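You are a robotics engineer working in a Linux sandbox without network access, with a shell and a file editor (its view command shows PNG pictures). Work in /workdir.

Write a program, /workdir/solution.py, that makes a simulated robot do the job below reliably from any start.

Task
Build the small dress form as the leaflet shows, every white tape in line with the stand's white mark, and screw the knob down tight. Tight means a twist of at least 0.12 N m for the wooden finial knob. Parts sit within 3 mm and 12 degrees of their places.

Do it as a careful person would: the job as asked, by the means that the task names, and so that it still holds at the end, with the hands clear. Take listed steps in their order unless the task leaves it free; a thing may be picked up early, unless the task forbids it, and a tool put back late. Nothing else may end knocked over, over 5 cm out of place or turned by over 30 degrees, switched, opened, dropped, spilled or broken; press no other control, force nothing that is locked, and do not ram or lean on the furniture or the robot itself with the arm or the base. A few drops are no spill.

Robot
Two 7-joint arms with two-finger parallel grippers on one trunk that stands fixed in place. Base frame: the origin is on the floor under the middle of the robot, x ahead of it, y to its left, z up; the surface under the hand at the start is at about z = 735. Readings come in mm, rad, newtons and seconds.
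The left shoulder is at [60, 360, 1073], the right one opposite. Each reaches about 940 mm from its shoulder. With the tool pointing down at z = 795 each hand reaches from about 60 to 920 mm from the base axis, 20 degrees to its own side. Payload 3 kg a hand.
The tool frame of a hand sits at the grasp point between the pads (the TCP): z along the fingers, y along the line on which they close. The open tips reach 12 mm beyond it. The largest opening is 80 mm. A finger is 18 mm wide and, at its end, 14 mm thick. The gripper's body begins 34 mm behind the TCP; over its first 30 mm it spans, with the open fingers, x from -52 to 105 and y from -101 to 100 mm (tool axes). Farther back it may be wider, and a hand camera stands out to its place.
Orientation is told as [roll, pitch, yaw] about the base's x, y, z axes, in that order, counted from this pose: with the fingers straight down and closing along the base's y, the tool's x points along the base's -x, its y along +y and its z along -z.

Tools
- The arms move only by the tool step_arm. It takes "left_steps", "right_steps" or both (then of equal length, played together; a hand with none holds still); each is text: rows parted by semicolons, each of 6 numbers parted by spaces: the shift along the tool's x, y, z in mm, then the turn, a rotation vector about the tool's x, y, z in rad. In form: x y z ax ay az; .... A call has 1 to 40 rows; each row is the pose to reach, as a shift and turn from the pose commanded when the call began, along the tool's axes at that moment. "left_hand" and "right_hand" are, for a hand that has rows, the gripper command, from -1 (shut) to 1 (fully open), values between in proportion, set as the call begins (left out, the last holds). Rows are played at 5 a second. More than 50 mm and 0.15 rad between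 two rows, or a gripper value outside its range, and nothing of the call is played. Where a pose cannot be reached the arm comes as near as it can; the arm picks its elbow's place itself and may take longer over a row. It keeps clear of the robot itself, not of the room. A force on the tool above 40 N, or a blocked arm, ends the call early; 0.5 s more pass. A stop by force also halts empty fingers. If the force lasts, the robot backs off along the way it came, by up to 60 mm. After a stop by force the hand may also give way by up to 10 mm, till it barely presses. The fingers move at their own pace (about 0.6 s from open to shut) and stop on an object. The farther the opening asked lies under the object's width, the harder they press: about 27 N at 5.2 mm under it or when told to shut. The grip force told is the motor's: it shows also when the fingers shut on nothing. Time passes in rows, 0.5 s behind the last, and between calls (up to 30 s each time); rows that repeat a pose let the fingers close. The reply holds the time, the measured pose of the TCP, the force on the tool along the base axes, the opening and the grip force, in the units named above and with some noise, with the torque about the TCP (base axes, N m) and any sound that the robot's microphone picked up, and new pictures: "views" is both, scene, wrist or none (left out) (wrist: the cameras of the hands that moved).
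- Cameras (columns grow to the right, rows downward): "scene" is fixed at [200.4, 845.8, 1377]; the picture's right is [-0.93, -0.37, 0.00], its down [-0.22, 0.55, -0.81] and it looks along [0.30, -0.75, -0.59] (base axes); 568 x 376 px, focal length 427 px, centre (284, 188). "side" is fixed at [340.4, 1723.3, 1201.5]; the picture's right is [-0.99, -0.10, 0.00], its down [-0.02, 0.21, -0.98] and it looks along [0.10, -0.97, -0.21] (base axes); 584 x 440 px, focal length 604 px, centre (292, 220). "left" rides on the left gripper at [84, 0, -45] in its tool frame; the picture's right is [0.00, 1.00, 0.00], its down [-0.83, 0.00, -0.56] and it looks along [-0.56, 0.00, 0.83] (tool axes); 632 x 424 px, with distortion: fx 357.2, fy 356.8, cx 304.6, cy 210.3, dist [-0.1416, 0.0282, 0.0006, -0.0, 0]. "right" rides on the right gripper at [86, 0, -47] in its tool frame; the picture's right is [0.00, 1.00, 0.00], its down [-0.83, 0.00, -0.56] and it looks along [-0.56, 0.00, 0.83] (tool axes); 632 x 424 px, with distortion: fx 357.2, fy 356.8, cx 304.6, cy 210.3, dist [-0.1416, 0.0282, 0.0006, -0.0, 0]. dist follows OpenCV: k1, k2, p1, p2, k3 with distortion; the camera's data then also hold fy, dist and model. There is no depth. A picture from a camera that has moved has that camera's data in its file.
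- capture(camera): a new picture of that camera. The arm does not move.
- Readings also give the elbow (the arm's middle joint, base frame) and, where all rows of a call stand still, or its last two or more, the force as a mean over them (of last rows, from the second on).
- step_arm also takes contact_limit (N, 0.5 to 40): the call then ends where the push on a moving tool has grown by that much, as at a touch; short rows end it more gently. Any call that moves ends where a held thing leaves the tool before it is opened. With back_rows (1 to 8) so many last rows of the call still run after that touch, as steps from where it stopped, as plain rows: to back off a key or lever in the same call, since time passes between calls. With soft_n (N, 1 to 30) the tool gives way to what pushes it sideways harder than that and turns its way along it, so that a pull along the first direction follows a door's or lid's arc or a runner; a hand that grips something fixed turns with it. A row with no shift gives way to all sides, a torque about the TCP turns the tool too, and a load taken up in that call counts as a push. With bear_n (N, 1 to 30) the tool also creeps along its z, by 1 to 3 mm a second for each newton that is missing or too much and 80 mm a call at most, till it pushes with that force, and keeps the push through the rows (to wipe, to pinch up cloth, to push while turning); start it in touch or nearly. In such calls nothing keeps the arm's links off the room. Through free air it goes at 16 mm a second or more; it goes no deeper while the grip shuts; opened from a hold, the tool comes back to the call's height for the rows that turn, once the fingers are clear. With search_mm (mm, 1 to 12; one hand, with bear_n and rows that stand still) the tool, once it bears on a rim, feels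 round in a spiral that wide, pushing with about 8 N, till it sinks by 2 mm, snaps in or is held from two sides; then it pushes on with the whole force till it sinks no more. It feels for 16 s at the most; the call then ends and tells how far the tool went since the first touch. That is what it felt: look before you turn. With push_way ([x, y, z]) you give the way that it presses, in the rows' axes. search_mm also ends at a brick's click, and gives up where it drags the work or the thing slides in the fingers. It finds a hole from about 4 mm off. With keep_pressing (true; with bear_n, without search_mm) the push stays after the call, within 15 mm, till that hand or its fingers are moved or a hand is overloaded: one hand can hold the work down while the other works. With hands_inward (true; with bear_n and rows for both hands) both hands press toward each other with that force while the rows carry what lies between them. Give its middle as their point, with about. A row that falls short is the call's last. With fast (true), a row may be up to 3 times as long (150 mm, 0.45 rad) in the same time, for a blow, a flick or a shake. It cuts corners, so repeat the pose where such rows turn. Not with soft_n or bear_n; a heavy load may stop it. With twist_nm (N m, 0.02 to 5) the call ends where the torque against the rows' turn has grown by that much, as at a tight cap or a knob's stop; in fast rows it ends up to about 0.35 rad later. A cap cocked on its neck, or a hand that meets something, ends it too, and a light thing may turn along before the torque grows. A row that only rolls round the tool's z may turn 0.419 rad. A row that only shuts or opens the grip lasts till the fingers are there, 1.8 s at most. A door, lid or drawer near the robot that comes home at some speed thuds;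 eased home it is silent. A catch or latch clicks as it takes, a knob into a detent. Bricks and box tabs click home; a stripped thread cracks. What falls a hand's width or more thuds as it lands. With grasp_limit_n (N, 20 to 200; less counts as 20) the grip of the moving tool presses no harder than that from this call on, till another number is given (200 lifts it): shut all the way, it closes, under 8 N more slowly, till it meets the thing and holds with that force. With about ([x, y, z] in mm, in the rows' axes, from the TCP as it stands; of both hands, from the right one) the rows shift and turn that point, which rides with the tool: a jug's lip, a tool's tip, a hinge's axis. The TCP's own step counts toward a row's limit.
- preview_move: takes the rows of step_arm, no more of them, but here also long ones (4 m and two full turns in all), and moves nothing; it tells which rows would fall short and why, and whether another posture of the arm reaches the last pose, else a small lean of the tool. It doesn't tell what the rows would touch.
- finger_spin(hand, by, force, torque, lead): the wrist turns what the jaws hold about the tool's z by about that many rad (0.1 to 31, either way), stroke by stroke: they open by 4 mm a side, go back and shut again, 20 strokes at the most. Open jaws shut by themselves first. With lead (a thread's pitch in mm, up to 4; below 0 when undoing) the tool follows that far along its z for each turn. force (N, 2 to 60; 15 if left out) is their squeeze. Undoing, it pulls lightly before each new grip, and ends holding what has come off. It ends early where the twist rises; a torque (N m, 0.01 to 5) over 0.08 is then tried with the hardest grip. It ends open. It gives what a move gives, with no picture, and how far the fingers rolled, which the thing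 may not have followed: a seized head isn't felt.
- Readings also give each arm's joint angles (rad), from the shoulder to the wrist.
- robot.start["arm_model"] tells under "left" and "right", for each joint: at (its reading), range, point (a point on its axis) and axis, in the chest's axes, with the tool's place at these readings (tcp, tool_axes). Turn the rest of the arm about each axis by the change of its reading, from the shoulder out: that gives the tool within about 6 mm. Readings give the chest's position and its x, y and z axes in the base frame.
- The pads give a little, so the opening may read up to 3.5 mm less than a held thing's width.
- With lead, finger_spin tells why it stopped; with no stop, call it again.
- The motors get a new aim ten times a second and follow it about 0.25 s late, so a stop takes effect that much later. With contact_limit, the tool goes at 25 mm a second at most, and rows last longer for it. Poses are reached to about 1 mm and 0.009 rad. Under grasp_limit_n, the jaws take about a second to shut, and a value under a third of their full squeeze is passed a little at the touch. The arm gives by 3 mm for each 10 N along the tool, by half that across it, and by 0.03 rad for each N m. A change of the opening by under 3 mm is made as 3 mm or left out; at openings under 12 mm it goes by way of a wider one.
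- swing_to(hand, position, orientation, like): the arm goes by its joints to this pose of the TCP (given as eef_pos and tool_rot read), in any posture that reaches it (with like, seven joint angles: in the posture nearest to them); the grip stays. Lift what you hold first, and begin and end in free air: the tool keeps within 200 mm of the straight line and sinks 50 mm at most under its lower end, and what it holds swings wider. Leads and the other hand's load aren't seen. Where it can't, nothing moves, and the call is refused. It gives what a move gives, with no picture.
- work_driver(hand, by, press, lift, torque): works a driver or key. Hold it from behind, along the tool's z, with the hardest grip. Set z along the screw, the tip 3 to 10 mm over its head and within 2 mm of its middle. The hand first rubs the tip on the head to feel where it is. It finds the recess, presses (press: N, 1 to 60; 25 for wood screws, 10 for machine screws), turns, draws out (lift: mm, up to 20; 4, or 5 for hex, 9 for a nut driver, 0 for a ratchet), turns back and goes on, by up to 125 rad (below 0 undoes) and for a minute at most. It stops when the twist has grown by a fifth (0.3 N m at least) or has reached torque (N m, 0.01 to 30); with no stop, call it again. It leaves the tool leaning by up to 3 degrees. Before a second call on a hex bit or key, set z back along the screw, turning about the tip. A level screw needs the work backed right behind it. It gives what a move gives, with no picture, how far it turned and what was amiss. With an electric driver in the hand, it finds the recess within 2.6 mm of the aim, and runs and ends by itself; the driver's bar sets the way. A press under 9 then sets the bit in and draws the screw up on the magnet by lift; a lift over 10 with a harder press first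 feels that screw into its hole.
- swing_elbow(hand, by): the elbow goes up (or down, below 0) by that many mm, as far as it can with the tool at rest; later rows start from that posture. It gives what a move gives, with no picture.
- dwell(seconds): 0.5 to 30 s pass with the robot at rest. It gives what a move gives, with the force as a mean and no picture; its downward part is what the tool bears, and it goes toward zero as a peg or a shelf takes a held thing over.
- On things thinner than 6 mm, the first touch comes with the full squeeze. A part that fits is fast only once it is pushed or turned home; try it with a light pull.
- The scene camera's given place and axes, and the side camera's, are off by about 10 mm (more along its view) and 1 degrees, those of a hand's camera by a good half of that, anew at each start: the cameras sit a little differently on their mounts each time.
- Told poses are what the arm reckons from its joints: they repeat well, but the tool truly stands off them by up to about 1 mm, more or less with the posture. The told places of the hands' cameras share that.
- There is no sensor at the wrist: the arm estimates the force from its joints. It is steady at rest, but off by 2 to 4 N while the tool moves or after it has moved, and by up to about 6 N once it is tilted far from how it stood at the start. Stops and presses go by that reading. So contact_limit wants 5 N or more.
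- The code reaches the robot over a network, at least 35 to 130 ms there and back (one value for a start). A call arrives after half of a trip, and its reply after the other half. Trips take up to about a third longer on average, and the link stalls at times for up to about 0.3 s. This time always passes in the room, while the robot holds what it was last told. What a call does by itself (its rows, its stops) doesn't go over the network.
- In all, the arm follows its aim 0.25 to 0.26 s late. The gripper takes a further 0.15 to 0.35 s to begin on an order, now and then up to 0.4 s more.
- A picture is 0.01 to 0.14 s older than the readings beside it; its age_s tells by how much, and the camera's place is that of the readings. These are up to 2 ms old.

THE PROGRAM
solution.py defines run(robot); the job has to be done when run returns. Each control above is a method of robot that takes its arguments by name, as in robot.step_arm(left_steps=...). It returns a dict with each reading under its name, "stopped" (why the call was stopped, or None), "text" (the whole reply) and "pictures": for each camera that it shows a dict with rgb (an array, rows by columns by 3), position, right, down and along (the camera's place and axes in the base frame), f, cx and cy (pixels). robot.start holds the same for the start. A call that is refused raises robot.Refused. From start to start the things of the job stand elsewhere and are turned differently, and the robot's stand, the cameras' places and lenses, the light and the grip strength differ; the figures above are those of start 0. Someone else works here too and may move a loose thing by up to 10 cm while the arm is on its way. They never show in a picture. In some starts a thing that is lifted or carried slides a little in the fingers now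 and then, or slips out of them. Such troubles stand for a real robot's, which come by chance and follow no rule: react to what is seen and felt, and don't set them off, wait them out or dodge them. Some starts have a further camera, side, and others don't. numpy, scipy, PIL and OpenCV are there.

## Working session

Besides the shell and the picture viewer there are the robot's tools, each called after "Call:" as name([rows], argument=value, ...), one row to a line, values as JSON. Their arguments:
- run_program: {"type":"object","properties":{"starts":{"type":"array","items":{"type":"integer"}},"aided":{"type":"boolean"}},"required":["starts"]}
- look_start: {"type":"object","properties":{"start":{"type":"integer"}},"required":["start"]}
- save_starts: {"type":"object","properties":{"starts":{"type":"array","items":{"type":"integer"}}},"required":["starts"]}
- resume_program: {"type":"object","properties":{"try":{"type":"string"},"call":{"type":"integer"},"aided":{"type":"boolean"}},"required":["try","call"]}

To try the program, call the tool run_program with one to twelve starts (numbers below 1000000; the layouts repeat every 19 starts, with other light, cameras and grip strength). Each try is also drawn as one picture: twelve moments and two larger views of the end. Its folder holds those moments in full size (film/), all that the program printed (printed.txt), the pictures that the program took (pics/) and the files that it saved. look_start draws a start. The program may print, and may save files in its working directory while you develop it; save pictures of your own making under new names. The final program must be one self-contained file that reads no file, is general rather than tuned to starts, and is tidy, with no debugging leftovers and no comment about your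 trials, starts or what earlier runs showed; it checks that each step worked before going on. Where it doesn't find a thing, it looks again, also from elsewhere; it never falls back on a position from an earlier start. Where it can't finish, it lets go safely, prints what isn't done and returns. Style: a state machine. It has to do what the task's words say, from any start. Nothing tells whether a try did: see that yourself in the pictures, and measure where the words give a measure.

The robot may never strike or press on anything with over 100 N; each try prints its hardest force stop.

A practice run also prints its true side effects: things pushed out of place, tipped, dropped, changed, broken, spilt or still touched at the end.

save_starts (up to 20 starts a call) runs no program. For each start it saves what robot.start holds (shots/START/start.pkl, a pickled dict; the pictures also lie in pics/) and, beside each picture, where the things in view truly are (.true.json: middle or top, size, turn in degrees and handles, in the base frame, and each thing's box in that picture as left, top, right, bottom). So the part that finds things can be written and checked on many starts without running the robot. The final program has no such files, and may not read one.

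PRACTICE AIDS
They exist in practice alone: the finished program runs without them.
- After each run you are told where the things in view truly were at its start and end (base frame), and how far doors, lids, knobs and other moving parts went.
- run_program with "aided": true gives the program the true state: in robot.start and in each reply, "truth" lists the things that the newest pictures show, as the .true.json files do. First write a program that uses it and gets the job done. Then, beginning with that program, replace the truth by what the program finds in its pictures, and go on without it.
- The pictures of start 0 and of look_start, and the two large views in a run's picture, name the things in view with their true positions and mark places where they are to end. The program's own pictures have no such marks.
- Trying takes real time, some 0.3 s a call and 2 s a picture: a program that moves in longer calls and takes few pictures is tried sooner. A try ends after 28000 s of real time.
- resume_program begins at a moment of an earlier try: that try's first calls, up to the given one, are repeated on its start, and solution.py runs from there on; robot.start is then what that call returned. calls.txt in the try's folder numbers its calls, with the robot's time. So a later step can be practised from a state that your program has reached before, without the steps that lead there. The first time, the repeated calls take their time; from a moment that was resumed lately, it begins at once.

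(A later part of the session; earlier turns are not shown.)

```bash
cd /workdir && cat src/40_arm.py src/50_plan.py
```

```text
# ---------------------------------------------------------------- arms

TRAVEL_Z, PARK_Z = 1090.0, 1280.0
ROW_SHIFT, ROW_TURN, ROWS_A_CALL = 45.0, 0.135, 22
CAMERA_PLACE = np.array([85.0, 0.0, -47.0])
WRIST_INWARD = np.array([1.57, 1.57, 0.75])
REACHED = np.array([2, 2, 2, 0.02, 0.02, 0.02])
GENTLE_GRIP_N, FULL_GRIP_N = 20, 200


class Setback(Exception):
    """A step didn't go as it should."""


def way(start, goal, pace=ROW_SHIFT):
    """Poses a row apart on the straight way from start to goal."""
    step = offset(goal, start)
    count = int(max(norm(step[:3]) / pace, norm(step[3:]) / ROW_TURN)) + 1
    return [nudged(start, share * step) for share in np.arange(1, count + 1) / count]


def aloft(pose):
    """The pose, raised if need be to the height that clears the rod."""
    return at_height(pose, max(pose[2, 3], TRAVEL_Z))


def balls(points, radius):
    return np.c_[points, np.full(len(points), radius)]


class Chain:
    """The joints of an arm, to rehearse moves with."""

    def __init__(self, start, hand):
        model = start["arm_model"][hand]
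        chest = frame(start["chest position"], np.array(start["chest axes"]).T)
        self.at, self.limits = np.array(model["at"]), np.array(model["range"])
        self.points, self.axes = apply(chest, model["point"]), np.array(model["axis"]) @ chest[:3, :3].T
        self.tool = chest @ frame(model["tcp"], np.array(model["tool_axes"]).T)
        self.shoulder = self.points[0]

    def forward(self, joints):
        """A point on each joint's axis, the axes and the tool's pose."""
        moved, points, axes = np.eye(4), [], []
        for point, axis, angle in zip(self.points, self.axes, joints - self.at):
            points.append(apply(moved, point))
            axes.append(moved[:3, :3] @ axis)
            spin = turn(axis * angle)
            moved = moved @ frame(point - spin @ point, spin)
        return np.array(points), np.array(axes), moved @ self.tool

    def toward(self, joints, pose, free=np.ones(7)):
        """The joints after a row to this pose; like the robot's, they move as little as they can."""
        for _ in range(2):
            points, axes, tool = self.forward(joints)
            jacobian = np.c_[np.cross(axes, tool[:3, 3] - points) / 1000, axes].T * free
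            miss = offset(pose, tool) * [1e-3, 1e-3, 1e-3, 1, 1, 1]
            joints = joints + jacobian.T @ np.linalg.solve(jacobian @ jacobian.T + 1e-5 * np.eye(6), miss)
            joints = np.clip(joints, *self.limits.T)
        return joints

    def posture(self, pose):
        """Joints that hold the tool at a pose, pointing down or level, with the elbow straight up."""
        joints, middle = self.at * [0, 1, 0, 1, 0, 1, 1], self.limits[6].mean()
        level = pose[2, 2] > -0.2
        heading = pose[:3, 3] - 200 * level * pose[:3, 2] - self.shoulder
        joints[0] = np.arctan2(heading[1], heading[0]) * self.axes[0, 2]
        if level:
            inward = np.sign(np.cross(heading, pose[:3, 2]) @ self.axes[0])
            joints[4:] = WRIST_INWARD * [inward, 1, inward]
        else:
            twist = yaw_of(pose @ inverse(self.forward(joints)[2])) * self.axes[6, 2]
            joints[6] = np.clip(middle + wrap(joints[6] + twist - middle), *self.limits[6])
        for step in way(self.forward(joints)[2], pose, 80) + [pose]:
            joints = self.toward(joints, step, free=np.arange(7) != 2)
        return joints

    def journey(self, joints, start, goals):
        """The joints, each with the pose that they are meant to reach, on the way from start through the goals.

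        Like Arm.travel, the way leads straight up and by a swing to over the first goal; then it goes straight.
        """
        for pose in way(start, aloft(start)):
            joints = self.toward(joints, pose)
            yield joints, pose
        start = aloft(goals[0])
        swung = self.posture(start)
        yield swung, start
        for share in np.arange(0.1, 1, 0.1):
            yield joints + share * (swung - joints), None
        joints = swung
        for last, goal in zip([start, *goals], goals):
            for pose in way(last, goal):
                joints = self.toward(joints, pose)
                yield joints, pose

    def links(self, joints):
        """Balls (x, y, z, radius) round the elbow, the forearm and the wrist, and the tool's pose."""
        points, axes, tool = self.forward(joints)
        elbow, wrist = points[3], points[5]
        fork = wrist + 0.3 * (elbow - wrist)
        rods = [(elbow, fork, 6, 68), (*apply(tool, [[0, 0, -135], [0, 0, -235]]), 4, 58)]
        rods += [(point - 68 * axis, point + 68 * axis, 4, radius)
                 for point, axis, radius in ((elbow, axes[3], 65), (fork, axes[5], 55), (wrist, axes[5], 62))]
        return np.concatenate([balls(np.linspace(a, b, count), radius) for a, b, count, radius in rods]), tool

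    def bulk(self, joints):
        """Balls round all that the other arm has to keep clear of, from the shoulder to the hand."""
        links, tool = self.links(joints)
        shoulder = self.shoulder + np.outer(np.arange(-120, 121, 60), self.forward(joints)[1][1])
        return np.r_[balls(shoulder, 28), links, balls(apply(tool, box((0, 70), (-60, 0, 60), (-60,))), 60)]


def finger_bodies(width):
    """Corners of the pads and of the slanted fingers behind them, in the tool's frame."""
    for side in (1, -1):
        yield box((-9, 9), (side * width / 2, side * (width / 2 + 14)), (-8, 12))
        yield np.r_[box((-9, 9), (side * width / 2, side * (width / 2 + 14)), (-8,)),
                    box((-11, 11), (side * (width / 2 + 4), side * (width / 2 + 28)), (-36,))]


class Arm:
    """An arm with its gripper and its camera, and its latest readings."""

    def __init__(self, robot, hand):
        self.robot, self.hand, self.side = robot, hand, 1 if hand == "left" else -1
        self.chain, self.camera = Chain(robot.start, hand), Camera()
        self.read(robot.start)
        self.rest_y = self.side * 400

    def read(self, reply):
        """Takes the readings of a reply; tells why the call was stopped, if it was."""
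        roll, pitch, yaw = reply[self.hand + "_tool_rot"]
        self.pose = tool_pose(reply[self.hand + "_eef_pos"], yaw, pitch, roll)
        self.joints, self.width = np.array(reply[self.hand + "_joint angles"]), reply[self.hand + "_width"]
        self.force, self.torque = (np.array(reply[self.hand + name]) for name in ("_wrist_force", "_wrist_torque"))  #dbg
        return reply["stopped"]

    def play(self, poses, opening=None, **options):
        """Plays a row to each pose; tells why the arm was stopped, if it was."""
        if opening is not None:
            options[self.hand + "_hand"] = float(np.clip(opening / 40 - 1, -1, 1))
        origin = self.pose
        for first in range(0, len(poses), ROWS_A_CALL):
            steps = [offset(inverse(origin) @ pose, np.eye(4)) for pose in poses[first:first + ROWS_A_CALL]]
            rows = "; ".join(" ".join(f"{value:.5f}" for value in step) for step in steps)
            stopped = self.read(self.robot.step_arm(**{self.hand + "_steps": rows}, **options))
            if stopped:
                return stopped
            origin = poses[first + len(steps) - 1]
        return None

    def check_arrival(self, goal, stopped):
        miss = offset(self.pose, goal)
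        if stopped or norm(miss[:3]) > 12 or norm(miss[3:]) > 0.08:
            raise Setback(f"the {self.hand} arm didn't get where it should: {stopped or 'out of reach'}")

    def move(self, goal, pace=ROW_SHIFT, **options):
        """Goes straight to a pose that is meant to be free."""
        self.check_arrival(goal, self.play(way(self.pose, goal, pace) + [goal], **options))

    def rise(self):
        """Goes straight up to the height that clears the rod; a stretched arm leans the tool to get there."""
        axis = np.cross(self.pose[:3, 3] - self.chain.shoulder, UP)
        for lean in (0.0, 0.2, 0.2):
            if self.pose[2, 3] < TRAVEL_Z - 3:
                goal = nudged(aloft(self.pose), np.r_[0, 0, 0, lean * axis / norm(axis)])
                if stopped := self.play(way(self.pose, goal) + [goal]):
                    raise Setback(stopped)
        self.check_arrival(aloft(self.pose), None)

    def travel(self, goal, **options):
        """Goes up, swings across in a good posture and comes down to a pose."""
        self.rise()
        above, joints = aloft(goal), self.chain.posture(aloft(goal))
        if np.abs(joints - self.joints).max() > 0.03:
            angles = Rotation.from_matrix(above[:3, :3] @ TOOL_DOWN).as_euler("xyz")
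            reply = self.robot.swing_to(hand=self.hand, position=above[:3, 3].tolist(),
                                        orientation=angles.tolist(), like=joints.tolist())
            self.check_arrival(above, self.read(reply))
            note('swing', np.abs(joints - self.joints).max(), offset(self.pose, above))  #dbg
        if goal[2, 3] < TRAVEL_Z or options:
            self.move(goal, **options)

    def feel(self, goal, limit, pace=4.0):
        """Goes slowly toward a pose; tells whether it touched something."""
        return bool(self.play(way(self.pose, goal, pace), contact_limit=limit))

    def roll(self, angle, **options):
        """Turns the tool about its own z in ten rows."""
        return self.play([self.pose @ upright((0, 0, 0), step) for step in np.arange(1, 11) / 10 * angle], **options)

    def set_fingers(self, opening, rows=3, **options):
        return self.play([self.pose] * rows, opening, **options)

    def shut(self, force=GENTLE_GRIP_N):
        return self.set_fingers(0, rows=8, grasp_limit_n=force)

    @property
    def rest(self):
        return tool_pose((450, self.rest_y, PARK_Z), -self.side * np.pi / 2)

    def park(self):
        self.travel(self.rest)

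    def look(self):
        view = View(self.robot.capture(camera=self.hand)["pictures"][self.hand], self.camera)
        for body in finger_bodies(self.width):
            view.hide(apply(self.pose, body), 4 if self.camera.calibrated else 25)
        return view

    def vantage(self, x, y, yaw, pitch, roll=0.0):
        """The tool's pose that puts the camera high over (x, y); the angles are mirrored for the right arm."""
        pose = tool_pose((x, y, 1207), self.side * yaw * DEGREE, pitch * DEGREE, self.side * roll * DEGREE)
        return pose @ frame(-CAMERA_PLACE)


# ---------------------------------------------------------------- planning

Plan = namedtuple("Plan", "arm shape grip opening direct")
Hold = namedtuple("Hold", "arm grip")
PALM = [box((-52, 40), (-101, 101), (-130, -34)), box((40, 105), (-28, 28), (-110, -34))]
GRIP_HEIGHT = {COLUMN: 31.0, KNOB: 19.0}
WALL_GAP = 175.0
OUTWARD_YAW = 80 * DEGREE
STRETCHED_ELBOW = 0.52
PITCHES = (0, 14, 28, 40, 54, -16)
WAIST_Z = SEAT[SLICES[3]] + 10
STROKE = 150 * DEGREE


class Surroundings:
    """What an arm has to keep clear of: balls (x, y, z, radius), the table and the wall on the right."""

    def __init__(self, board, obstacles):
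        self.board, self.obstacles = board, np.concatenate(obstacles)
        self.wall_y = board[1, 3] - BOARD_SIZE[1] / 2 - WALL_GAP

    def height(self, points):
        """How far the lowest of the points is over the board or the table."""
        return (points[:, 2] - np.where(beyond(self.board, points[:, :2]) < 25, BOARD_Z, TABLE_Z)).min()

    def hand_room(self, pose, opening):
        """The least room round the hand, beyond what it needs."""
        near = self.obstacles[norm(self.obstacles[:, :3] - pose[:3, 3]) < 260 + self.obstacles[:, 3]]
        local, room = apply(inverse(pose), near[:, :3]), 50.0
        for bodies, needed in ((PALM, 4), (finger_bodies(opening), 1.5)):
            for body in bodies:
                gaps = np.maximum(body.min(0) - local, local - body.max(0)).max(1) - near[:, 3]
                room = gaps.min(initial=room + needed) - needed
        palm = apply(pose, np.concatenate(PALM))
        return min(room, 3 * (self.height(palm) - 3), palm[:, 1].min() - self.wall_y)

    def link_room(self, links):
        gaps = norm(links[:, None, :3] - self.obstacles[:, :3]) - self.obstacles[:, 3] - links[:, 3:]
        return min(gaps.min(), (links[:, 1] - links[:, 3]).min() - self.wall_y,
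                   (links[:, 2] - links[:, 3]).min() - BOARD_Z)

    def rehearse(self, arm, trips, opening):
        """How awkward it is to make these trips, each a list of poses, in turn; infinite if it can't be done."""
        chain, start, joints, room, slack = arm.chain, arm.pose, arm.joints, 50.0, 1.0
        for goals in trips:
            for joints, pose in chain.journey(joints, start, goals):
                links, tool = chain.links(joints)
                room = min(room, self.hand_room(tool, opening), self.link_room(links))
                slack = min(slack, np.abs(joints[:, None] - chain.limits).min(), 0.6 * (joints[3] - STRETCHED_ELBOW))
                if room < 0 or slack < 0.06 or (pose is not None and norm(offset(tool, pose) / REACHED) > 1):
                    return np.inf
            start = goals[-1]
        return crowding(room) + 3 * ramp(slack, 0.45, 0.0) ** 2


def crowding(room):
    return 3 * ramp(room, 25, 0) ** 2


def downhill(thing):
    """The thing with its x axis pointing down its slope, if it is round and so has no front."""
    if thing.shape.taped or tilt_of(thing.pose) < 2 * DEGREE:
        return thing
    spin = np.arctan2(-thing.pose[2, 1], -thing.pose[2, 0])
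    return Thing(thing.shape, thing.pose @ upright((0, 0, 0), spin), thing.spread)


def grip_at(shape, spin, pitch, back=0):
    """The tool's pose in the shape's frame that holds it, and the shape's width between the pads."""
    grip = tool_pose((0, shape.middle[1], GRIP_HEIGHT.get(shape, 13.5)), spin * DEGREE)
    grip = grip @ frame((-back, 0, 0), turn([0, pitch * DEGREE, 0]))
    return grip, np.ptp(apply(inverse(grip), shape.points)[:, 1])


def grips(thing, direct):
    """Grips on a thing, each with an opening and a cost.

    Direct ones let the part go onto the rod in the camera's sight; the others only serve to move it aside,
    or to stand it up as far as the hand can pitch.
    """
    shape, tilt = thing.shape, tilt_of(thing.pose) / DEGREE
    options = []
    if not is_toppled(thing):
        spins = (0, 180) if shape.taped and direct else range(0, 360, 30)
        pitches = PITCHES if not direct else (0,) if shape is KNOB else (0, 14)
        backs = (0,) if not shape.taped else (6,) if direct else (0, 12, -12)
        for spin, pitch, back in itertools.product(spins, pitches, backs):
            slant = shape.taped * (abs(np.sin(spin * DEGREE)) + 4 * (spin % 90 > 0))
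            if not (back and spin % 180):
                options.append((*grip_at(shape, spin, pitch, back), abs(pitch) / 14 + abs(back) / 4 + slant))
    elif not direct:
        for spin, pitch in itertools.product((0, 180), PITCHES):
            pitch += tilt if spin else -tilt
            options.append((*grip_at(shape, spin, pitch), max(0, pitch - 50, -25 - pitch) / 3))
    return [(grip, width + play, cost + (play < 12))
            for (grip, width, cost), play in itertools.product(options, (12, 6)) if width + play <= 80]


def clear_of_table(thing, grip, opening, surroundings):
    """The tool's pose for a grip, raised until the fingertips clear the table, and by how much."""
    pose, up = thing.pose @ grip, UP if is_toppled(thing) else thing.pose[:3, 2]
    tips = apply(pose, np.concatenate(list(finger_bodies(opening))))
    rise = max(0.0, 1.5 - surroundings.height(tips))
    return shifted(pose, rise * up / max(up[2], 0.5)), rise


def over_rod(arm, shape, grip, stand, gap):
    """The tool's pose that holds a part upright and in line with the stand, its foot gap mm over the rod."""
    yaw = yaw_of(stand.pose) if shape.taped else -arm.side * OUTWARD_YAW - yaw_of(grip @ frame(axes=TOOL_DOWN))
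    return upright([*stand.pose[:2, 3], TIP_Z + gap], yaw) @ grip


def plan_pick(thing, stand, surroundings, direct, failed):
    """The least awkward way to take a thing, and with direct to bring it over the rod; None if there is none."""
    options = []
    for arm, around in surroundings.items():
        stretch = ramp(norm(thing.pose[:2, 3] - arm.chain.shoulder[:2]), 450, 850)
        for grip, opening, cost in grips(thing, direct):
            pose, rise = clear_of_table(thing, grip, opening, around)
            room = around.hand_room(pose, opening)
            tried = sum(arm is other and norm(offset(pose, earlier) / [20, 20, 20, 0.2, 0.2, 0.4]) < 1
                        for other, earlier in failed)
            if room > 0 and rise < 7:
                options.append((cost + stretch + rise / 2 + 4 * tried, crowding(room), pose,
                                Plan(arm, thing.shape, grip, opening, direct)))
    best, lowest = None, np.inf
    for cost, at_least, pose, plan in sorted(options, key=lambda option: option[0] + option[1]):
        if cost + at_least >= lowest:
            break
        then = over_rod(plan.arm, thing.shape, plan.grip, stand, 20) if direct else plan.arm.rest
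        cost += surroundings[plan.arm].rehearse(plan.arm, [[pose], [then]], plan.opening)
        if cost < lowest:
            best, lowest = plan, cost
    return best


def hand_corners(opening):
    return np.concatenate([*PALM, *finger_bodies(opening)])


def standing_grip(held, opening):
    """The tool's pose just over a spot for the held part, which is as nearly upright as the hand's bulk allows."""
    for back in np.linspace(0, np.arctan2(held.pose[0, 2], -held.pose[2, 2]), 50):
        grip = inverse(held.pose) @ frame(axes=turn([0, -back, 0]))
        if apply(grip, np.concatenate(PALM))[:, 2].min() > apply(grip, held.hull)[:, 2].min() + 4:
            break
    return shifted(grip, (5 - apply(grip, np.r_[held.hull, hand_corners(opening)])[:, 2].min()) * UP)


def plan_set_down(arm, held, surroundings, tries):
    """The tool's pose that holds the part just over a roomy spot of the board; None if there is none."""
    opening = min(arm.width + 25, 80)
    grip = standing_grip(held, opening)
    spots = apply(surroundings.board, box(range(-120, 121, 30), range(-380, 381, 20), (0,)))
    x, y, z, radius = surroundings.obstacles.T
    gaps = np.hypot(spots[:, :1] - x, spots[:, 1:2] - y) - radius - 80 * ((z > BOARD_Z + 70) & (z < TRAVEL_Z))
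    room = gaps[:, z < TRAVEL_Z].min(1)
    worth = np.minimum(room, 100) - np.abs(norm(spots[:, :2] - arm.chain.shoulder[:2]) - 520) / 5
    best, lowest = None, np.inf
    for index, yaw in itertools.product(np.argsort(-worth)[tries:60:4], (-80, -30, -130, 20)):
        if room[index] > 50 and lowest > 3:
            pose = upright(spots[index], arm.side * yaw * DEGREE - yaw_of(grip @ frame(axes=TOOL_DOWN))) @ grip
            cost = surroundings.rehearse(arm, [[pose]], opening)
            best, lowest = (pose, cost) if cost < lowest else (best, lowest)
    return best


def way_to_waist(pose, short=0):
    """The poses by which a hand comes to the form's waist: high up, beside the form, and round the waist."""
    beside = pose @ frame((0, 0, -90))
    return [at_height(beside, TRAVEL_Z + 50), beside, pose @ frame((0, 0, -short))]


def over_knob(arm, knob, yaw, rise):
    """The tool's pose rise mm over its grip on the knob, turned by yaw from the middle of a stroke."""
    return tool_pose(knob[:3, 3] + (GRIP_HEIGHT[KNOB] + rise) * UP, yaw - arm.side * OUTWARD_YAW)


def rehearse_hold(hold, stand, surroundings):
    """How awkward it is for one arm to take the form's waist and for the other to turn the knob meanwhile."""
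    holder, goals = hold.arm, way_to_waist(stand.pose @ hold.grip, 20)
    cost = surroundings[holder].rehearse(holder, [goals], 80)
    if cost == np.inf:
        return cost
    joints, _ = list(holder.chain.journey(holder.joints, holder.pose, goals))[-1]
    turner, around = next((arm, around) for arm, around in surroundings.items() if arm is not holder)
    around = Surroundings(around.board, [around.obstacles, holder.chain.links(joints)[0]])
    knob = stand.pose @ frame(SEAT[KNOB] * UP)
    return cost + around.rehearse(turner, [[over_knob(turner, knob, yaw, 25) for yaw in (-STROKE / 2, STROKE / 2)]], 80)


def plan_hold(stand, surroundings, failed):
    """The least awkward way to hold the form by its waist from the side; None if there is none.

    The pads are best put on its flanks: on its front and back they may shove the thin slice askew.
    """
    options = []
    for arm, spin, skew in itertools.product(surroundings, range(0, 360, 90), (0, 12, -12)):
        on_flanks = spin % 180 > 0
        grip = tool_pose((0, 0, WAIST_Z), (spin + skew) * DEGREE, 89 * DEGREE) @ frame((0, 0, -4 if on_flanks else -14))
        pose = stand.pose @ grip
        tried = sum(arm is other and norm(offset(pose, earlier)[3:]) < 0.1 for other, earlier in failed)
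        options.append((1 + arm.side * pose[1, 2] + 6 * (not on_flanks) + abs(skew) / 5 + 4 * tried, Hold(arm, grip)))
    best, lowest = None, np.inf
    for cost, hold in sorted(options, key=lambda option: option[0]):
        if cost < lowest:
            cost += rehearse_hold(hold, stand, surroundings)
            best, lowest = (hold, cost) if cost < lowest else (best, lowest)
    return best
```

```bash
cd /workdir && sed -n 1,330p src/60_job.py
```

```text
# ---------------------------------------------------------------- the job

class State(Enum):
    LOOK_ROUND = auto()
    CALIBRATE = auto()
    TAKE_STOCK = auto()
    PLAN_NEXT = auto()
    APPROACH = auto()
    GRASP = auto()
    SET_ASIDE = auto()
    ALIGN = auto()
    THREAD = auto()
    INSPECT = auto()
    STEADY_FORM = auto()
    SCREW = auto()
    TIGHTEN = auto()
    RELEASE = auto()
    RECOVER = auto()
    GIVE_UP = auto()
    DONE = auto()


# Places of the left camera (x, y, yaw, pitch, roll); those of later rounds count from the board's middle.
ROUNDS = [[(420, 90, 0, 24, 0), (600, 90, 0, 24, 0), (600, 320, 0, 24, 10), (420, 320, 0, 24, 10)],
          [(-90, 130, -60, 24, 0), (130, 150, -110, 24, 0), (130, 420, -30, 24, 0), (-40, 450, 0, 24, 0)],
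          [(-60, 20, 0, 40, 0), (160, 20, -20, 20, 0), (160, 300, 20, 20, 0), (0, 300, 20, 40, 0)]]
TRIES_A_PART = 7
# What is added to the leaflet's outline, which is itself drawn wide; the narrow berths are for cornered parts.
LEAFLET_BERTHS = (8, -2, -12)
TOUCH_N = 8
# How far below the rod's tip a part's foot is led, and how far it has to get before it is let go.
THREAD_DEPTH = {CAP: (14.0, 8.0), KNOB: (6.0, 2.3)}
KNOB_OPENING = KNOB.size[0] + 12
SINK_A_STROKE = 0.8 * STROKE / (2 * np.pi)
FELT_GIVE, TIGHT_NM = 1.6, 0.12
STAND_FROM_ABOVE = np.array([30, 30, 0.2, 0.002, 0.002, 0.04])
STAND_FROM_THE_SIDE = np.array([0.7, 0.7, 3, 0.005, 0.005, 0.01])
AIMS_ASIDE = np.array([(0, 0, 0), (0, 0, 0), (1.0, 1.2, 0), (-1.0, -1.2, 0), (-1.5, 1.0, 0), (1.5, -1.0, 0)])


class Builder:
    """The state machine: each state is the method of its name, which returns the next state."""

    def __init__(self, robot):
        self.arms = [Arm(robot, "left"), Arm(robot, "right")]
        self.board = self.stand = self.plan = self.held = self.taken_at = None
        self.subject, self.holder, self.knob = ORDER[0], None, None
        self.leaflet = np.empty((0, 3))
        self.views, self.round = [], 0
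        self.loose, self.stacked = {}, []
        self.within_reach, self.failed, self.tries = set(), [], Counter()
        self.touches, self.trouble = 0, ""

    def run(self, state=State.LOOK_ROUND):
        """Whatever breaks a state off, be it a setback or a refused call, must not leave the hands in the work."""
        while state is not State.DONE:
            snapshot(self, state)  #dbg
            try:
                state = getattr(self, state.name.lower())()
            except Exception as error:
                if not isinstance(error, Setback): import traceback; print(traceback.format_exc())  #dbg
                state = self.another_try(str(error), State.RECOVER)

    def another_try(self, trouble, state):
        """Counts a try for the part in hand; leads to the state as long as it has tries left."""
        print(f"{self.subject.name}: {trouble}")
        self.trouble = trouble
        self.tries[self.subject] += 1
        return state if self.tries[self.subject] < TRIES_A_PART else State.GIVE_UP

    @property
    def due(self):
        """The part whose turn it is."""
        return ORDER[len(self.stacked)]

    @property
    def arm(self):
        return self.plan.arm

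    def surroundings(self, arm, without=(), stacked=None, berth=LEAFLET_BERTHS[0]):
        """What is in an arm's way, leaving out some loose parts."""
        obstacles = [balls(self.leaflet, berth)]
        for other in self.arms:
            obstacles.append(balls(other.chain.shoulder + np.outer(np.arange(-300, 61, 60), UP), 65))
            if other is not arm:
                obstacles.append(other.chain.bulk(other.joints))
        if self.stand:
            load = [shape.points[::3] + SEAT[shape] * UP for shape in (self.stacked if stacked is None else stacked)]
            obstacles.append(balls(apply(self.stand.pose, np.concatenate([self.stand.shape.points[::2], *load])), 2))
            obstacles.append(balls(apply(self.stand.pose, np.outer(np.arange(20, ROD_TOP - 8, 6), UP)), 10))
        obstacles += [balls(thing.hull[::3], 1) for shape, thing in self.loose.items() if shape not in without]
        return Surroundings(self.board, obstacles)

    def look(self, arm):
        """A picture in which what the arm holds is left out."""
        view = arm.look()
        if self.held and arm is self.arm:
            view.hide(apply(arm.pose, self.held.hull), 6)
        return view

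    # ------------------------------------------------------------ finding out where things are

    def look_round(self):
        if self.round == len(ROUNDS):
            self.trouble = f"the {self.due.name if self.stand else 'stand'} is nowhere to be seen"
            return State.GIVE_UP
        for arm in self.arms:
            arm.park()
        for arm in self.arms:
            x0, y0 = self.board[:2, 3] if self.round else (0, 0)
            for x, y, *angles in ROUNDS[self.round]:
                pose = arm.vantage(x0 + x, y0 + arm.side * y, *angles)
                if self.round == 0 or self.surroundings(arm).rehearse(arm, [[pose]], 80) < np.inf:
                    arm.travel(pose)
                    self.views.append(self.look(arm))
            arm.park()
        self.round += 1
        return State.TAKE_STOCK if all(arm.camera.calibrated for arm in self.arms) else State.CALIBRATE

    def calibrate(self):
        """Finds how the cameras really sit, with more pictures from all round the stand."""
        for arm in self.arms:
            arm.camera.balance_on([view for view in self.views if view.camera is arm.camera])
        self.board = find_board(self.views)
        self.stand = find_bare_stand(self.views, self.search_area())
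        if not self.stand:
            return State.LOOK_ROUND
        self.choose_rests()
        for arm in self.arms:
            for yaw in (10, -80, -170):
                arm.travel(tool_pose([*self.stand.pose[:2, 3], TIP_Z + 35], arm.side * yaw * DEGREE))
                self.views.append(arm.look())
            arm.park()
            own = [view for view in self.views if view.camera is arm.camera]
            resolve(agree(sightings_in(own, [self.stand.shape, *ORDER], self.search_area())), [arm.camera])
            arm.camera.calibrated = True
            note(arm.hand, offset(arm.camera.correction, np.eye(4)) * [1, 1, 1, 57.3, 57.3, 57.3])  #dbg
        self.board = find_board(self.views)
        return State.TAKE_STOCK

    def search_area(self):
        """The cells of GRID in which parts may lie; it widens from round to round."""
        area = beyond(self.board, GRID) < 70 * self.round
        if len(self.leaflet):
            foot = self.leaflet[self.leaflet[:, 2] == TABLE_Z]
            area &= GRID[..., 0] < np.interp(GRID[..., 1], foot[:, 1], foot[:, 0] + 50, np.inf, np.inf)
        return area

    def choose_rests(self):
        """Lets the arms wait well to the sides of the stand."""
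        y = self.stand.pose[1, 3]
        self.arms[0].rest_y = max(y + 380, 480)
        self.arms[1].rest_y = max(min(y - 380, -450), self.board[1, 3] - BOARD_SIZE[1] / 2 - 10)
        for arm in self.arms:
            arm.park()

    def take_stock(self):
        if len(self.stacked) < 2:
            stand = find_bare_stand(self.views, self.search_area())
        else:
            stand = find_loaded_stand(self.views, self.search_area(), Stand(self.stacked), self.stand.pose)
        if not stand:
            return State.LOOK_ROUND
        note('stand', against(stand))  #dbg
        self.stand = Thing(Stand(self.stacked), stand.pose)
        if not self.held and self.due_is_on(self.views):
            return self.count_as_on()
        views = [view.without(map(self.stand.place, self.stand.shape.bodies)) for view in self.views]
        wanted = [shape for shape in ORDER[len(self.stacked):] if not (self.held and shape is self.held.shape)]
        self.loose = {shape: downhill(thing) for shape, thing in find_parts(views, self.search_area(), wanted).items()}
        for thing in self.loose.values(): note(' ', against(thing))  #dbg
        if not len(self.leaflet):
            self.leaflet = find_leaflet(views, self.board, self.loose.values())
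        missing = [shape for shape in wanted if shape not in self.loose]
        if self.due in missing or (missing and self.round < 2):
            return State.LOOK_ROUND
        self.within_reach.clear()
        self.choose_rests()
        if self.held:
            return State.ALIGN if self.plan.direct and self.tries[self.subject] % 3 else State.SET_ASIDE
        return State.PLAN_NEXT

    # ------------------------------------------------------------ taking a part

    def plan_for(self, shape, direct, berth=LEAFLET_BERTHS[0]):
        """A direct plan reckons with things as they will be at the part's turn, the other kind as they are."""
        before = ORDER[:ORDER.index(shape)] if direct else self.stacked
        around = {arm: self.surroundings(arm, [shape, *before], before, berth) for arm in self.arms}
        return plan_pick(self.loose[shape], self.stand, around, direct, self.failed)

    def plans(self):
        """Plans for the next move, or None for those that fail, in the order in which they are wanted."""
        for shape in ORDER[len(self.stacked) + 1:]:
            if shape in self.loose and shape not in self.within_reach:
                self.within_reach.add(shape)
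                if not self.plan_for(shape, True):
                    yield from (self.plan_for(shape, False, berth) for berth in LEAFLET_BERTHS)
        yield self.plan_for(self.due, True)
        yield from (self.plan_for(self.due, False, berth) for berth in LEAFLET_BERTHS)
        place = self.loose[self.due].pose
        for neighbour in sorted(self.loose.values(), key=lambda thing: apart(thing.pose, place))[1:]:
            if apart(neighbour.pose, place) < 110:
                yield self.plan_for(neighbour.shape, False)

    def plan_next(self):
        """Parts that couldn't go straight onto the rod are moved aside early, while the rod is still bare."""
        self.subject = self.due
        if self.due not in self.loose:
            return State.RECOVER
        plan = next(filter(None, self.plans()), None)
        if not plan:
            raise Setback("there is no room to take it")
        self.plan, self.subject = plan, plan.shape
        note('plan', plan.arm.hand, plan.shape.name, plan.direct, plan.opening, angles(self.loose[plan.shape].pose @ plan.grip))  #dbg
        return State.APPROACH

    def grasp_pose(self):
        return clear_of_table(self.loose[self.plan.shape], self.plan.grip, self.plan.opening,
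                              self.surroundings(self.arm))[0]

    def find_again(self, reach):
        """Checks in a new picture that the planned part lies where it did, and measures its place."""
        shape, view = self.plan.shape, self.arm.look()
        thing = refit(self.loose[shape], view, reach)
        note('seen', against(thing), 'merit', merit(thing, [view]), keep(view, [thing]))  #dbg
        step = offset(thing.pose, self.loose[shape].pose)
        if merit(thing, [view]) < 0.45 or norm(step[:2]) > 1.5 * reach:
            raise Setback("it isn't where it was")
        if shape.taped and tape_contrast(turned(thing, np.pi), view) > tape_contrast(thing, view) + 0.25:
            raise Setback("its tape is on the other side")
        self.loose[shape] = thing

    def approach(self):
        arm, pose = self.arm, self.grasp_pose()
        self.failed.append((arm, pose))
        arm.travel(shifted(pose, 60 * UP), opening=self.plan.opening)
        self.find_again(6)
        pose = self.grasp_pose()
        arm.move(shifted(pose, 32 * UP))
        if arm.feel(pose, TOUCH_N) and arm.pose[2, 3] > pose[2, 3] + 3:
            raise Setback("a finger touched something on the way down")
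        return State.GRASP

    def grasp(self):
        arm, shape = self.arm, self.plan.shape
        view = arm.look().bare(arm.pose)
        thing = Thing(shape, inverse(arm.pose) @ self.loose[shape].pose, np.array([5, 5, 1, 0.02, 0.02, 0.1]))
        fit([(thing, view)], 3)
        note('between', thing.support, offset(thing.pose, thing.expected), keep(view, [thing]))  #dbg
        if thing.support < 0.3:
            raise Setback("it isn't between the fingers")
        arm.shut()
        self.held, self.taken_at = thing, arm.pose
        note('width', arm.width, arm.force)  #dbg
        self.check_grip()
        del self.loose[shape]
        arm.rise()
        self.check_grip()
        self.failed.pop()
        return State.ALIGN if self.plan.direct else State.SET_ASIDE

    def is_holding(self):
        return self.arm.width > 0.4 * self.held.shape.size.min()

    def check_grip(self):
        if not self.is_holding():
            self.held = None
            raise Setback("it is not in the fingers")

    def measure_held(self):
        """Finds how the part sits in the fingers; returns the picture, with the part left out, or None."""
        self.check_grip()
        view = self.arm.look()
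        local = view.bare(self.arm.pose)
        thing = find_in_hand(self.held.shape, self.held.pose, local, self.arm.width)
        note('held', against(thing, self.arm.pose), 'slid', offset(thing.pose, self.held.pose), self.arm.width, keep(local, [thing]))  #dbg
        if thing.support < max(0.28, 0.46 - 0.06 * self.tries[thing.shape]):
            return None
        self.held = thing
        view.hide(apply(self.arm.pose, thing.hull), 4)
        return view

    def let_go(self, rise):
        """Opens the fingers clear of the part and takes the hand up."""
        self.arm.set_fingers(np.ptp(apply(self.held.pose, self.held.shape.points)[:, 1]) + 12, rows=5)
        self.held = None
        self.arm.move(shifted(self.arm.pose, rise * UP))

    def put_down(self):
        """Lowers the held part until it touches a roomy spot of the board, or else its old place; tells its pose."""
        arm = self.arm
        pose = plan_set_down(arm, self.held, self.surroundings(arm), self.tries[self.held.shape])
        if pose is None:
            pose = shifted(self.taken_at, 5 * UP)
        arm.travel(shifted(pose, 20 * UP))
        self.check_grip()
        hand_low = apply(pose, hand_corners(arm.width))[:, 2].min()
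        arm.feel(shifted(pose, (BOARD_Z - 3 - hand_low) * UP), TOUCH_N, pace=2.5)
        place = arm.pose @ self.held.pose
        self.let_go(60)
        return place

    def set_aside(self):
        """Moves the held part to where it is easy to take."""
        shape, place = self.held.shape, self.put_down()
        if tilt_of(place) > 20 * DEGREE:
            raise Setback("it could only be set down aslant")
        self.loose[shape] = Thing(shape, upright([*place[:2, 3], BOARD_Z], yaw_of(place)), FLAT)
        self.find_again(10)
        self.arm.park()
        return self.another_try("it was set aside to be taken anew", State.PLAN_NEXT)

    # ------------------------------------------------------------ putting a part on the rod

    def measure_stand(self, view, spread=STAND_FROM_ABOVE):
        """Checks that the stand is where it was, and measures its place; the hips hide its mark later on."""
        stand = Thing(Stand(self.stacked), upright([*self.stand.pose[:2, 3], BOARD_Z], yaw_of(self.stand.pose)), spread)
        fit([(stand, view)], 6)
        note('stand', against(stand), 'mark', tape_contrast(stand, view), keep(view, [stand]))  #dbg
        if stand.support < 0.5 or (self.due in SLICES[:3] and tape_contrast(stand, view) < 0.3):
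            raise Setback("the stand isn't where it was")
        self.stand = stand

    def aim(self, gap):
        return over_rod(self.arm, self.held.shape, inverse(self.held.pose), self.stand, gap)

    def align(self):
        """Brings the hole over the rod, measuring both in the same picture."""
        self.arm.travel(self.aim(18))
        for _ in range(4):
```

```bash
cd /workdir && sed -n 331,540p src/60_job.py; cat debug_part.py; cat tmp/x_topple.py; cat tmp/state.py
```

```text
            view = self.measure_held()
            if not view or tilt_of(self.aim(0) @ frame(axes=TOOL_DOWN)) > 20 * DEGREE:
                return State.SET_ASIDE
            self.measure_stand(view)
            miss = offset(self.aim(0), self.arm.pose)
            note('miss', miss)  #dbg
            if norm(miss[:2]) < 3 and norm(miss[3:]) < 3 * DEGREE:
                return State.THREAD
            self.arm.move(self.aim(14), pace=10)
        raise Setback("the hole doesn't stay over the rod")

    def thread(self):
        """Lowers the part until the rod is through it, and lets it slide down."""
        arm, shape = self.arm, self.held.shape
        aside = self.stand.pose[:3, :3] @ AIMS_ASIDE[self.touches % len(AIMS_ASIDE)]
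        arm.move(shifted(self.aim(5), aside), pace=10)
        depth, enough = THREAD_DEPTH.get(shape, (20.0, 8.0))
        goal = shifted(self.aim(-depth), aside)
        arm.feel(goal, TOUCH_N, pace=2 if shape is KNOB else 3)
        note('thread', offset(arm.pose, goal), arm.force)  #dbg
        view = arm.look().bare(arm.pose)
        still = fit_in_hand(shape, self.held.pose, view, arm.width, STEADY, ignored=[DARK])
        note('still', against(still, arm.pose), offset(still.pose, self.held.pose), 'depth', TIP_Z - (arm.pose @ still.pose)[2, 3], keep(view, [still]))  #dbg
        if still.support > 0.5 * self.held.support and (arm.pose @ still.pose)[2, 3] < TIP_Z - enough:
            self.let_go(TRAVEL_Z - arm.pose[2, 3])
            return State.INSPECT
        self.touches += 1
        if self.touches % len(AIMS_ASIDE) == 0:
            raise Setback("it doesn't go onto the rod")
        return State.ALIGN

    def due_is_on(self, views):
        """Whether the views show the due part in its place; the knob may still be at the top of its thread."""
        shape = self.due
        seat = self.stand.pose @ frame((SEAT[shape] + 3 * (shape is KNOB)) * UP)
        views = [view for view in views if in_sight(view, seat[:3, 3])]
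        if not views:
            return False
        thing = Thing(shape, seat, np.array([0.7, 0.7, 10, 0.02, 0.02, 0.2]))
        fit([(thing, view) for view in views], 4)
        miss = offset(thing.pose, seat)
        note('seat', shape.name, miss, 'merit', merit(thing, views), keep(views[0], [thing]))  #dbg
        return (merit(thing, views) > 0.4 and norm(miss[:3]) < 6.5
                and (not shape.taped or abs(miss[5]) < 12 * DEGREE))

    def count_as_on(self):
        print(f"{self.due.name}: on the stand")
        self.touches = 0
        if self.due is KNOB:
            return State.STEADY_FORM
        self.stacked.append(self.due)
        return State.PLAN_NEXT

    def inspect(self):
        view = self.arm.look()
        self.arm.park()
        if not self.due_is_on([view]):
            raise Setback("it doesn't show in its place")
        return self.count_as_on()

    # ------------------------------------------------------------ screwing the knob down

    def steady_form(self):
        """Takes the form by its waist, so that it doesn't turn along with the knob."""
        hold = plan_hold(self.stand, {arm: self.surroundings(arm, stacked=ORDER) for arm in self.arms}, self.failed)
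        if not hold:
            raise Setback("there is no room to hold the form")
        arm, (high, beside, waist) = hold.arm, way_to_waist(self.stand.pose @ hold.grip)
        note('hold', arm.hand, waist[:3, 2], hold.grip[:3, 2])  #dbg
        self.failed.append((arm, waist))
        arm.travel(high, opening=80)
        arm.move(beside)
        self.measure_stand(arm.look(), STAND_FROM_THE_SIDE)
        _, beside, waist = way_to_waist(self.stand.pose @ hold.grip)
        arm.move(beside)
        self.holder = arm
        arm.move(waist, pace=10)
        arm.shut(FULL_GRIP_N)
        note('waist', arm.width, arm.force, arm.torque * 100)  #dbg
        if arm.width < 15:
            raise Setback("the form isn't between the fingers")
        self.knob = Thing(KNOB, self.stand.pose @ frame((SEAT[KNOB] + 4) * UP))
        self.turner.travel(over_knob(self.turner, self.knob.pose, -STROKE / 2, 25), opening=KNOB_OPENING)
        return State.SCREW

    @property
    def turner(self):
        return next(arm for arm in self.arms if arm is not self.holder)

    def measure_knob(self):
        """Looks at the knob from two sides and puts the open fingers round it; tells its height over its seat."""
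        arm, views = self.turner, []
        for yaw in (-STROKE / 2, STROKE / 2):
            arm.move(over_knob(arm, self.knob.pose, yaw, 25))
            views.append(arm.look())
        knob = Thing(KNOB, self.knob.pose, np.array([5, 5, 5, 0.01, 0.01, 0.01]))
        fit([(knob, view) for view in views], 5)
        note('knob', against(knob), 'merit', merit(knob, views), 'gap', knob.pose[2, 3] - BOARD_Z - SEAT[KNOB], keep(views[0], [knob]))  #dbg
        check = Thing(KNOB, knob.pose, knob.spread)
        fit([(check, views[-1])], 2)
        note('check', merit(check, views[-1:]))  #dbg
        if merit(check, views[-1:]) < 0.4:
            raise Setback("it doesn't show on top of the form")
        self.knob = knob
        arm.move(over_knob(arm, knob.pose, STROKE / 2, 0), pace=8)
        return knob.pose[2, 3] - BOARD_Z - SEAT[KNOB]

    def stroke(self, angle=STROKE, **options):
        """Turns the knob by a stroke of the wrist and goes back open; tells whether the stroke was cut short."""
        arm, start = self.turner, self.turner.pose
        arm.set_fingers(0, rows=4, grasp_limit_n=FULL_GRIP_N)
        if arm.width < 0.7 * KNOB.size[0]:
            raise Setback("it is not between the fingers")
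        stopped = arm.roll(angle, **options)
        note('stroke', bool(stopped), arm.torque[2], arm.width, arm.force)  #dbg
        arm.set_fingers(KNOB_OPENING, rows=4)
        arm.roll(offset(inverse(arm.pose) @ start, np.eye(4))[5])
        if stopped and "torque" not in stopped:
            raise Setback(stopped)
        return bool(stopped)

    def screw(self):
        """Runs the knob down until it is near the cap."""
        for _ in range(int((self.measure_knob() - 1.5) / SINK_A_STROKE)):
            self.stroke()
        return State.TIGHTEN

    def tighten(self):
        """Turns on till the felt is squeezed and the fingers slip; then two slow turns must meet a hard twist."""
        gap = self.measure_knob()
        if gap > 3.5:
            raise Setback("it doesn't go down")
        for strokes in (int((gap + FELT_GIVE) / SINK_A_STROKE), 2, 2, 2):
            for _ in range(strokes):
                self.stroke()
            if all(self.stroke(30 * DEGREE, twist_nm=1.7 * TIGHT_NM) for _ in range(2)):
                print("knob: tight")
                return State.RELEASE
        raise Setback("it doesn't get tight")

    def release(self):
        """Takes both hands away and checks that the form stands complete."""
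        arm = self.turner
        self.clear_hands()
        arm.travel(aloft(over_knob(arm, self.knob.pose, 0, 0)))
        view = arm.look()
        arm.park()
        self.measure_stand(view)
        if not self.due_is_on([view]):
            raise Setback("it doesn't show in its place")
        print("The dress form is built.")
        return State.DONE

    # ------------------------------------------------------------ when something goes wrong

    def clear_hands(self):
        """Takes the hands up; one at the form's waist backs out when the other has left."""
        if self.holder:
            self.turner.set_fingers(KNOB_OPENING, rows=4)
            self.holder.set_fingers(80, rows=6)
        for arm in self.arms:
            if arm is not self.holder:
                arm.rise()
        if self.holder:
            self.turner.park()
            arm, self.holder = self.holder, None
            high, beside, _ = way_to_waist(arm.pose)
            arm.move(beside, pace=15)
            arm.move(high)
            arm.park()
        if self.held:
            self.arm.shut()
            self.held = self.held if self.is_holding() else None

    def recover(self):
        """Takes the hands up and starts looking anew."""
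        self.clear_hands()
        for arm in self.arms:
            if not (self.held and arm is self.arm):
                arm.set_fingers(80)
        self.views, self.round = [], 0
        return State.LOOK_ROUND

    def give_up(self):
        """Sets down what is held, takes the hands away and tells what isn't done."""
        try:
            self.clear_hands()
            if self.held:
                self.put_down()
            for arm in self.arms:
                arm.park()
        except Exception as error:
            print(f"Couldn't take the hands away: {error}.")
        print(f"Not done, as {self.trouble}. Not in place: "
              + ", ".join(shape.name for shape in ORDER[len(self.stacked):]))
        return State.DONE


def run(robot):
    Builder(robot).run()


# ---- development only
import pickle, time as _time
_LOG = open('log.txt', 'w'); _D = dict(truth={}, n=0, time=0, t0=_time.time())
_TN = {'column': 'turned column', 'neck': 'cream felt neck', 'neck cap': 'brass neck cap', 'knob': 'wooden finial knob', 'stand': 'iron dress form stand'}
def _f(a):
    if isinstance(a, np.ndarray):
        if a.shape == (6,): a = a * [1, 1, 1, 57.3, 57.3, 57.3] if np.abs(a[3:]).max() < 3.2 and not _D.get('raw') else a
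        return '[' + ' '.join('%.1f' % v for v in a.ravel()) + ']'
    return '%.2f' % a if isinstance(a, (float, np.floating)) else str(a)
def note(*a): print('%3d %4.0f %4.0f' % (_D['n'], _D['time'], _time.time() - _D['t0']), *map(_f, a), file=_LOG, flush=True)
def angles(pose): return np.r_[pose[:3, 3], Rotation.from_matrix(pose[:3, :3] @ TOOL_DOWN).as_euler('xyz')]
def against(thing, origin=np.eye(4)):
    n = thing.shape.name; t = _D['truth'].get(_TN.get(n, n.replace(' slice', ' felt slice'))); pose = origin @ thing.pose
    m = apply(pose, thing.shape.middle); s = '%s %s yaw %.0f tilt %.0f s%.2f' % (n, _f(m), yaw_of(pose) / DEGREE, tilt_of(pose) / DEGREE, thing.support)
    if t: s += ' ERR %s %s T%s' % (_f((m - t['centre'])[:2 if n == 'stand' else 3]), '%.1f' % (wrap(yaw_of(pose) - t['yaw'] * DEGREE) / DEGREE) if thing.shape.tape is not None else '', t['tilt'])
    return s
def keep(view, things):
    im = cv2.resize(view.rgb, None, fx=2, fy=2, interpolation=cv2.INTER_CUBIC)[..., ::-1].copy()
    for thing in things:
        for m in thing.matches:
            if m.view is view:
                for p, w, e in zip(view.project(thing.place(m.points)), m.weights, misses(m)):
                    cv2.circle(im, tuple(np.round((p * 2 + .5) * 16).astype(int)), 24, (0, 255, 0) if w > .3 and abs(e) < 1.3 else (0, 0, 255), -1, cv2.LINE_AA, 4)
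    name = 'k%03d_%s.jpg' % (_D['n'], things[0].shape.name.replace(' ', '') if things else ''); cv2.imwrite(name, im[::-1, ::-1]); return name
class _Spy:
    def __init__(self, robot): self.robot, self.start, self.Refused = robot, robot.start, robot.Refused; self.take(robot.start); self.calls = open('texts.txt', 'w')
    def take(self, reply):
        _D['time'] = reply.get('time', _D['time'])
        for t in reply.get('truth', []): _D['truth'][t['name']] = t
    def __getattr__(self, name):
        def call(**kw):
            reply = getattr(self.robot, name)(**kw); _D['n'] += 1; self.take(reply)
            print(_D['n'], name, {k: (v if len(str(v)) < 80 else '%d rows, last %s' % (v.count(';') + 1, v.split(';')[-1]) if isinstance(v, str) else '..') for k, v in kw.items()}, '\n', reply['text'][:1500], file=self.calls, flush=True)
            heard = [l for l in reply['text'].split('\n') if 'heard' in l or 'short' in l]
            if reply.get('stopped') or heard: note('   !', name, reply.get('stopped'), heard)
            if name == 'capture' and kw['camera'] != 'scene':
                pickle.dump(dict(picture=reply['pictures'][kw['camera']], hand=kw['camera'], truth=reply.get('truth'), last=_D.get('last'), cams=[(a.camera.correction, a.camera.balance) for a in _D['b'].arms]), open('p%03d.pkl' % _D['n'], 'wb'))
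            elif name != 'capture' and 'left_eef_pos' in reply or 'right_eef_pos' in reply: _D['last'] = {k: v for k, v in reply.items() if k not in ('pictures', 'text', 'truth')}
            return reply
        return call
_SH = {s.name: s for s in ORDER}
def snapshot(b, state):
    note(state.name)
    th = lambda t: t and (t.shape.name, t.pose, t.support)
    p = b.plan
    pickle.dump(dict(last=_D.get('last'), n=_D['n'], state=state.name, board=b.board, stand=th(b.stand), held=th(b.held), leaflet=b.leaflet, loose=[th(t) for t in b.loose.values()], stacked=len(b.stacked), holder=b.holder and b.holder.hand, knob=th(b.knob),
                     reach=[s.name for s in b.within_reach], plan=p and (p.arm.hand, p.shape.name, *p[2:]), arms=[(a.camera.correction, a.camera.balance, a.camera.calibrated, a.rest_y) for a in b.arms]), open('s%03d.pkl' % _D['n'], 'wb'))
def restore(b, d):
    b.board, b.leaflet, b.stacked = d['board'], d['leaflet'], ORDER[:d['stacked']]
    def th(e):
        if not e: return None
        t = Thing(_SH.get(e[0]) or Stand(b.stacked), e[1], FLAT); t.support = e[2]; return t
    b.stand, b.held, b.loose, b.within_reach = th(d['stand']), th(d['held']), {_SH[e[0]]: th(e) for e in d['loose']}, {_SH[n] for n in d['reach']}
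    for a, e in zip(b.arms, d['arms']): a.camera.correction, a.camera.balance, a.camera.calibrated, a.rest_y = e
    b.holder, b.knob = d.get('holder') and b.arms[d['holder'] == 'right'], th(d.get('knob'))
    p = d['plan']; b.plan = p and Plan(b.arms[p[0] == 'right'], _SH[p[1]], *p[2:])
    b.subject = b.plan.shape if b.plan else b.due
    return State[d['state']]
RESUME = None
def run(robot):
    if RESUME: robot.start.setdefault('arm_model', RESUME['start']['arm_model']); [robot.start.setdefault(k, v) for k, v in RESUME['last'].items()]
    else: pickle.dump({k: v for k, v in robot.start.items() if k != 'pictures'}, open('start.pkl', 'wb'))
    b = _D['b'] = Builder(_Spy(robot))
    try:
        if RESUME:
            _D['n'] = RESUME['n']; _D['last'] = RESUME['last']
            for a in b.arms: a.chain = Chain(RESUME['start'], a.hand)
            state = restore(b, RESUME)
            experiment(b) if 'experiment' in globals() else b.run(state)
        else: b.run()
    finally: note('end')
import random
def topple(b,shape):
    b.plan=b.plan_for(shape,True)
    if not b.plan: return
    state=State.APPROACH
    while state is not State.ALIGN: snapshot(b,state); state=getattr(b,state.name.lower())()
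    arm=b.arm; spot=plan_set_down(arm,b.held,b.surroundings(arm),random.randrange(12)); around=b.surroundings(arm)
    for k in range(40):
        pose=tool_pose([*spot[:2,3],BOARD_Z+80],random.uniform(-3.1,3.1),random.uniform(55,76)*DEGREE)
        if around.rehearse(arm,[[pose]],60)<np.inf: break
    else: pose=shifted(spot,60*UP)
    arm.travel(pose); arm.set_fingers(60,rows=8); b.held=None; arm.park()
    b.loose[shape]=Thing(PINK,upright([*spot[:2,3],BOARD_Z],0))
def run(robot):
    pickle.dump({k: v for k, v in robot.start.items() if k != 'pictures'}, open('start.pkl', 'wb'))
    b=_D['b']=Builder(_Spy(robot)); random.seed(int(robot.start['left_eef_pos'][0]*10))
    left=[3]; approach=b.approach
    def hook():
        if b.plan.direct and b.plan.shape is COLUMN:
            print('|',[(n[:6],_D['truth'][n]['tilt']) for n in ('turned column','wooden finial knob')],dict((k.name,v) for k,v in b.tries.items()))
            if not left[0]: return State.DONE
            left[0]-=1; b.approach=approach; b.tries.clear()
            try:
                for shape in (KNOB,COLUMN): topple(b,shape)
            finally: b.approach=hook
            return State.RECOVER
        return approach()
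    b.approach=hook; b.run()
import sys; sys.path.insert(0,'/workdir')
import os; os.chdir('/workdir')
from dev import *
import tempfile
code=''.join(open(f).read() for f in sorted(glob.glob('/workdir/src/*.py')))+open('/workdir/debug_part.py').read()
os.makedirs('/workdir/tmp/scratch',exist_ok=True); os.chdir('/workdir/tmp/scratch')
exec(compile(code,'src','exec'),globals())
def note(*a): print(*map(_f,a))
class R: Refused=KeyError
def builder(run,n):
    d=pickle.load(open(f'/workdir/runs/{run}/s{n:03d}.pkl','rb')); r=R(); r.start=pickle.load(open(f'/workdir/runs/{run}/start.pkl','rb'))
    b=Builder(r); restore(b,d)
    for a in b.arms: a.read(d['last']); a.park=lambda:None
    for t in r.start.get('truth',[]): _D['truth'][t['name']]=t
    return b
def view_of(b,run,n):
    d=pickle.load(open(f'/workdir/runs/{run}/p{n:03d}.pkl','rb')); a=b.arms[d['hand']=='right']; a.read(d['last'])
    v=View(d['picture'],a.camera)
    for body in finger_bodies(a.width): v.hide(apply(a.pose,body),4)
    for t in d['truth'] or []: _D['truth'][t['name']]=t
    return v
def pics(run,a,b): return [n for n in range(a,b+1) if os.path.exists(f'/workdir/runs/{run}/p{n:03d}.pkl')]
def why(b,sh,direct):
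    th=b.loose[sh]
    for arm in b.arms:
        around=b.surroundings(arm,[sh])
        for grip,op,cost in grips(th,direct):
            pose,rise=clear_of_table(th,grip,op,around); room=around.hand_room(pose,op); w='room %.0f rise %.0f'%(room,rise)
            if room>0 and rise<7:
                w='ok'; chain=arm.chain
                for joints,p in chain.journey(arm.joints,arm.pose,[pose]):
                    links,tool=chain.links(joints); h=around.hand_room(tool,op); l=around.link_room(links); sl=np.abs(joints[:,None]-chain.limits).min(1)
                    if h<0 or l<0 or sl.min()<.06 or joints[3]<.51 or (p is not None and norm(offset(tool,p)/REACHED)>1):
                        w='hand %.0f link %.0f slack j%d %.2f miss %s at %s'%(h,l,sl.argmin()+1,sl.min(),p is not None and norm(offset(tool,p)/REACHED).round(1),tool[:3,3].round()); break
            print(arm.hand,Rotation.from_matrix(pose[:3,:3]@TOOL_DOWN).as_euler('xyz',True).round(),op.round(),w)
```

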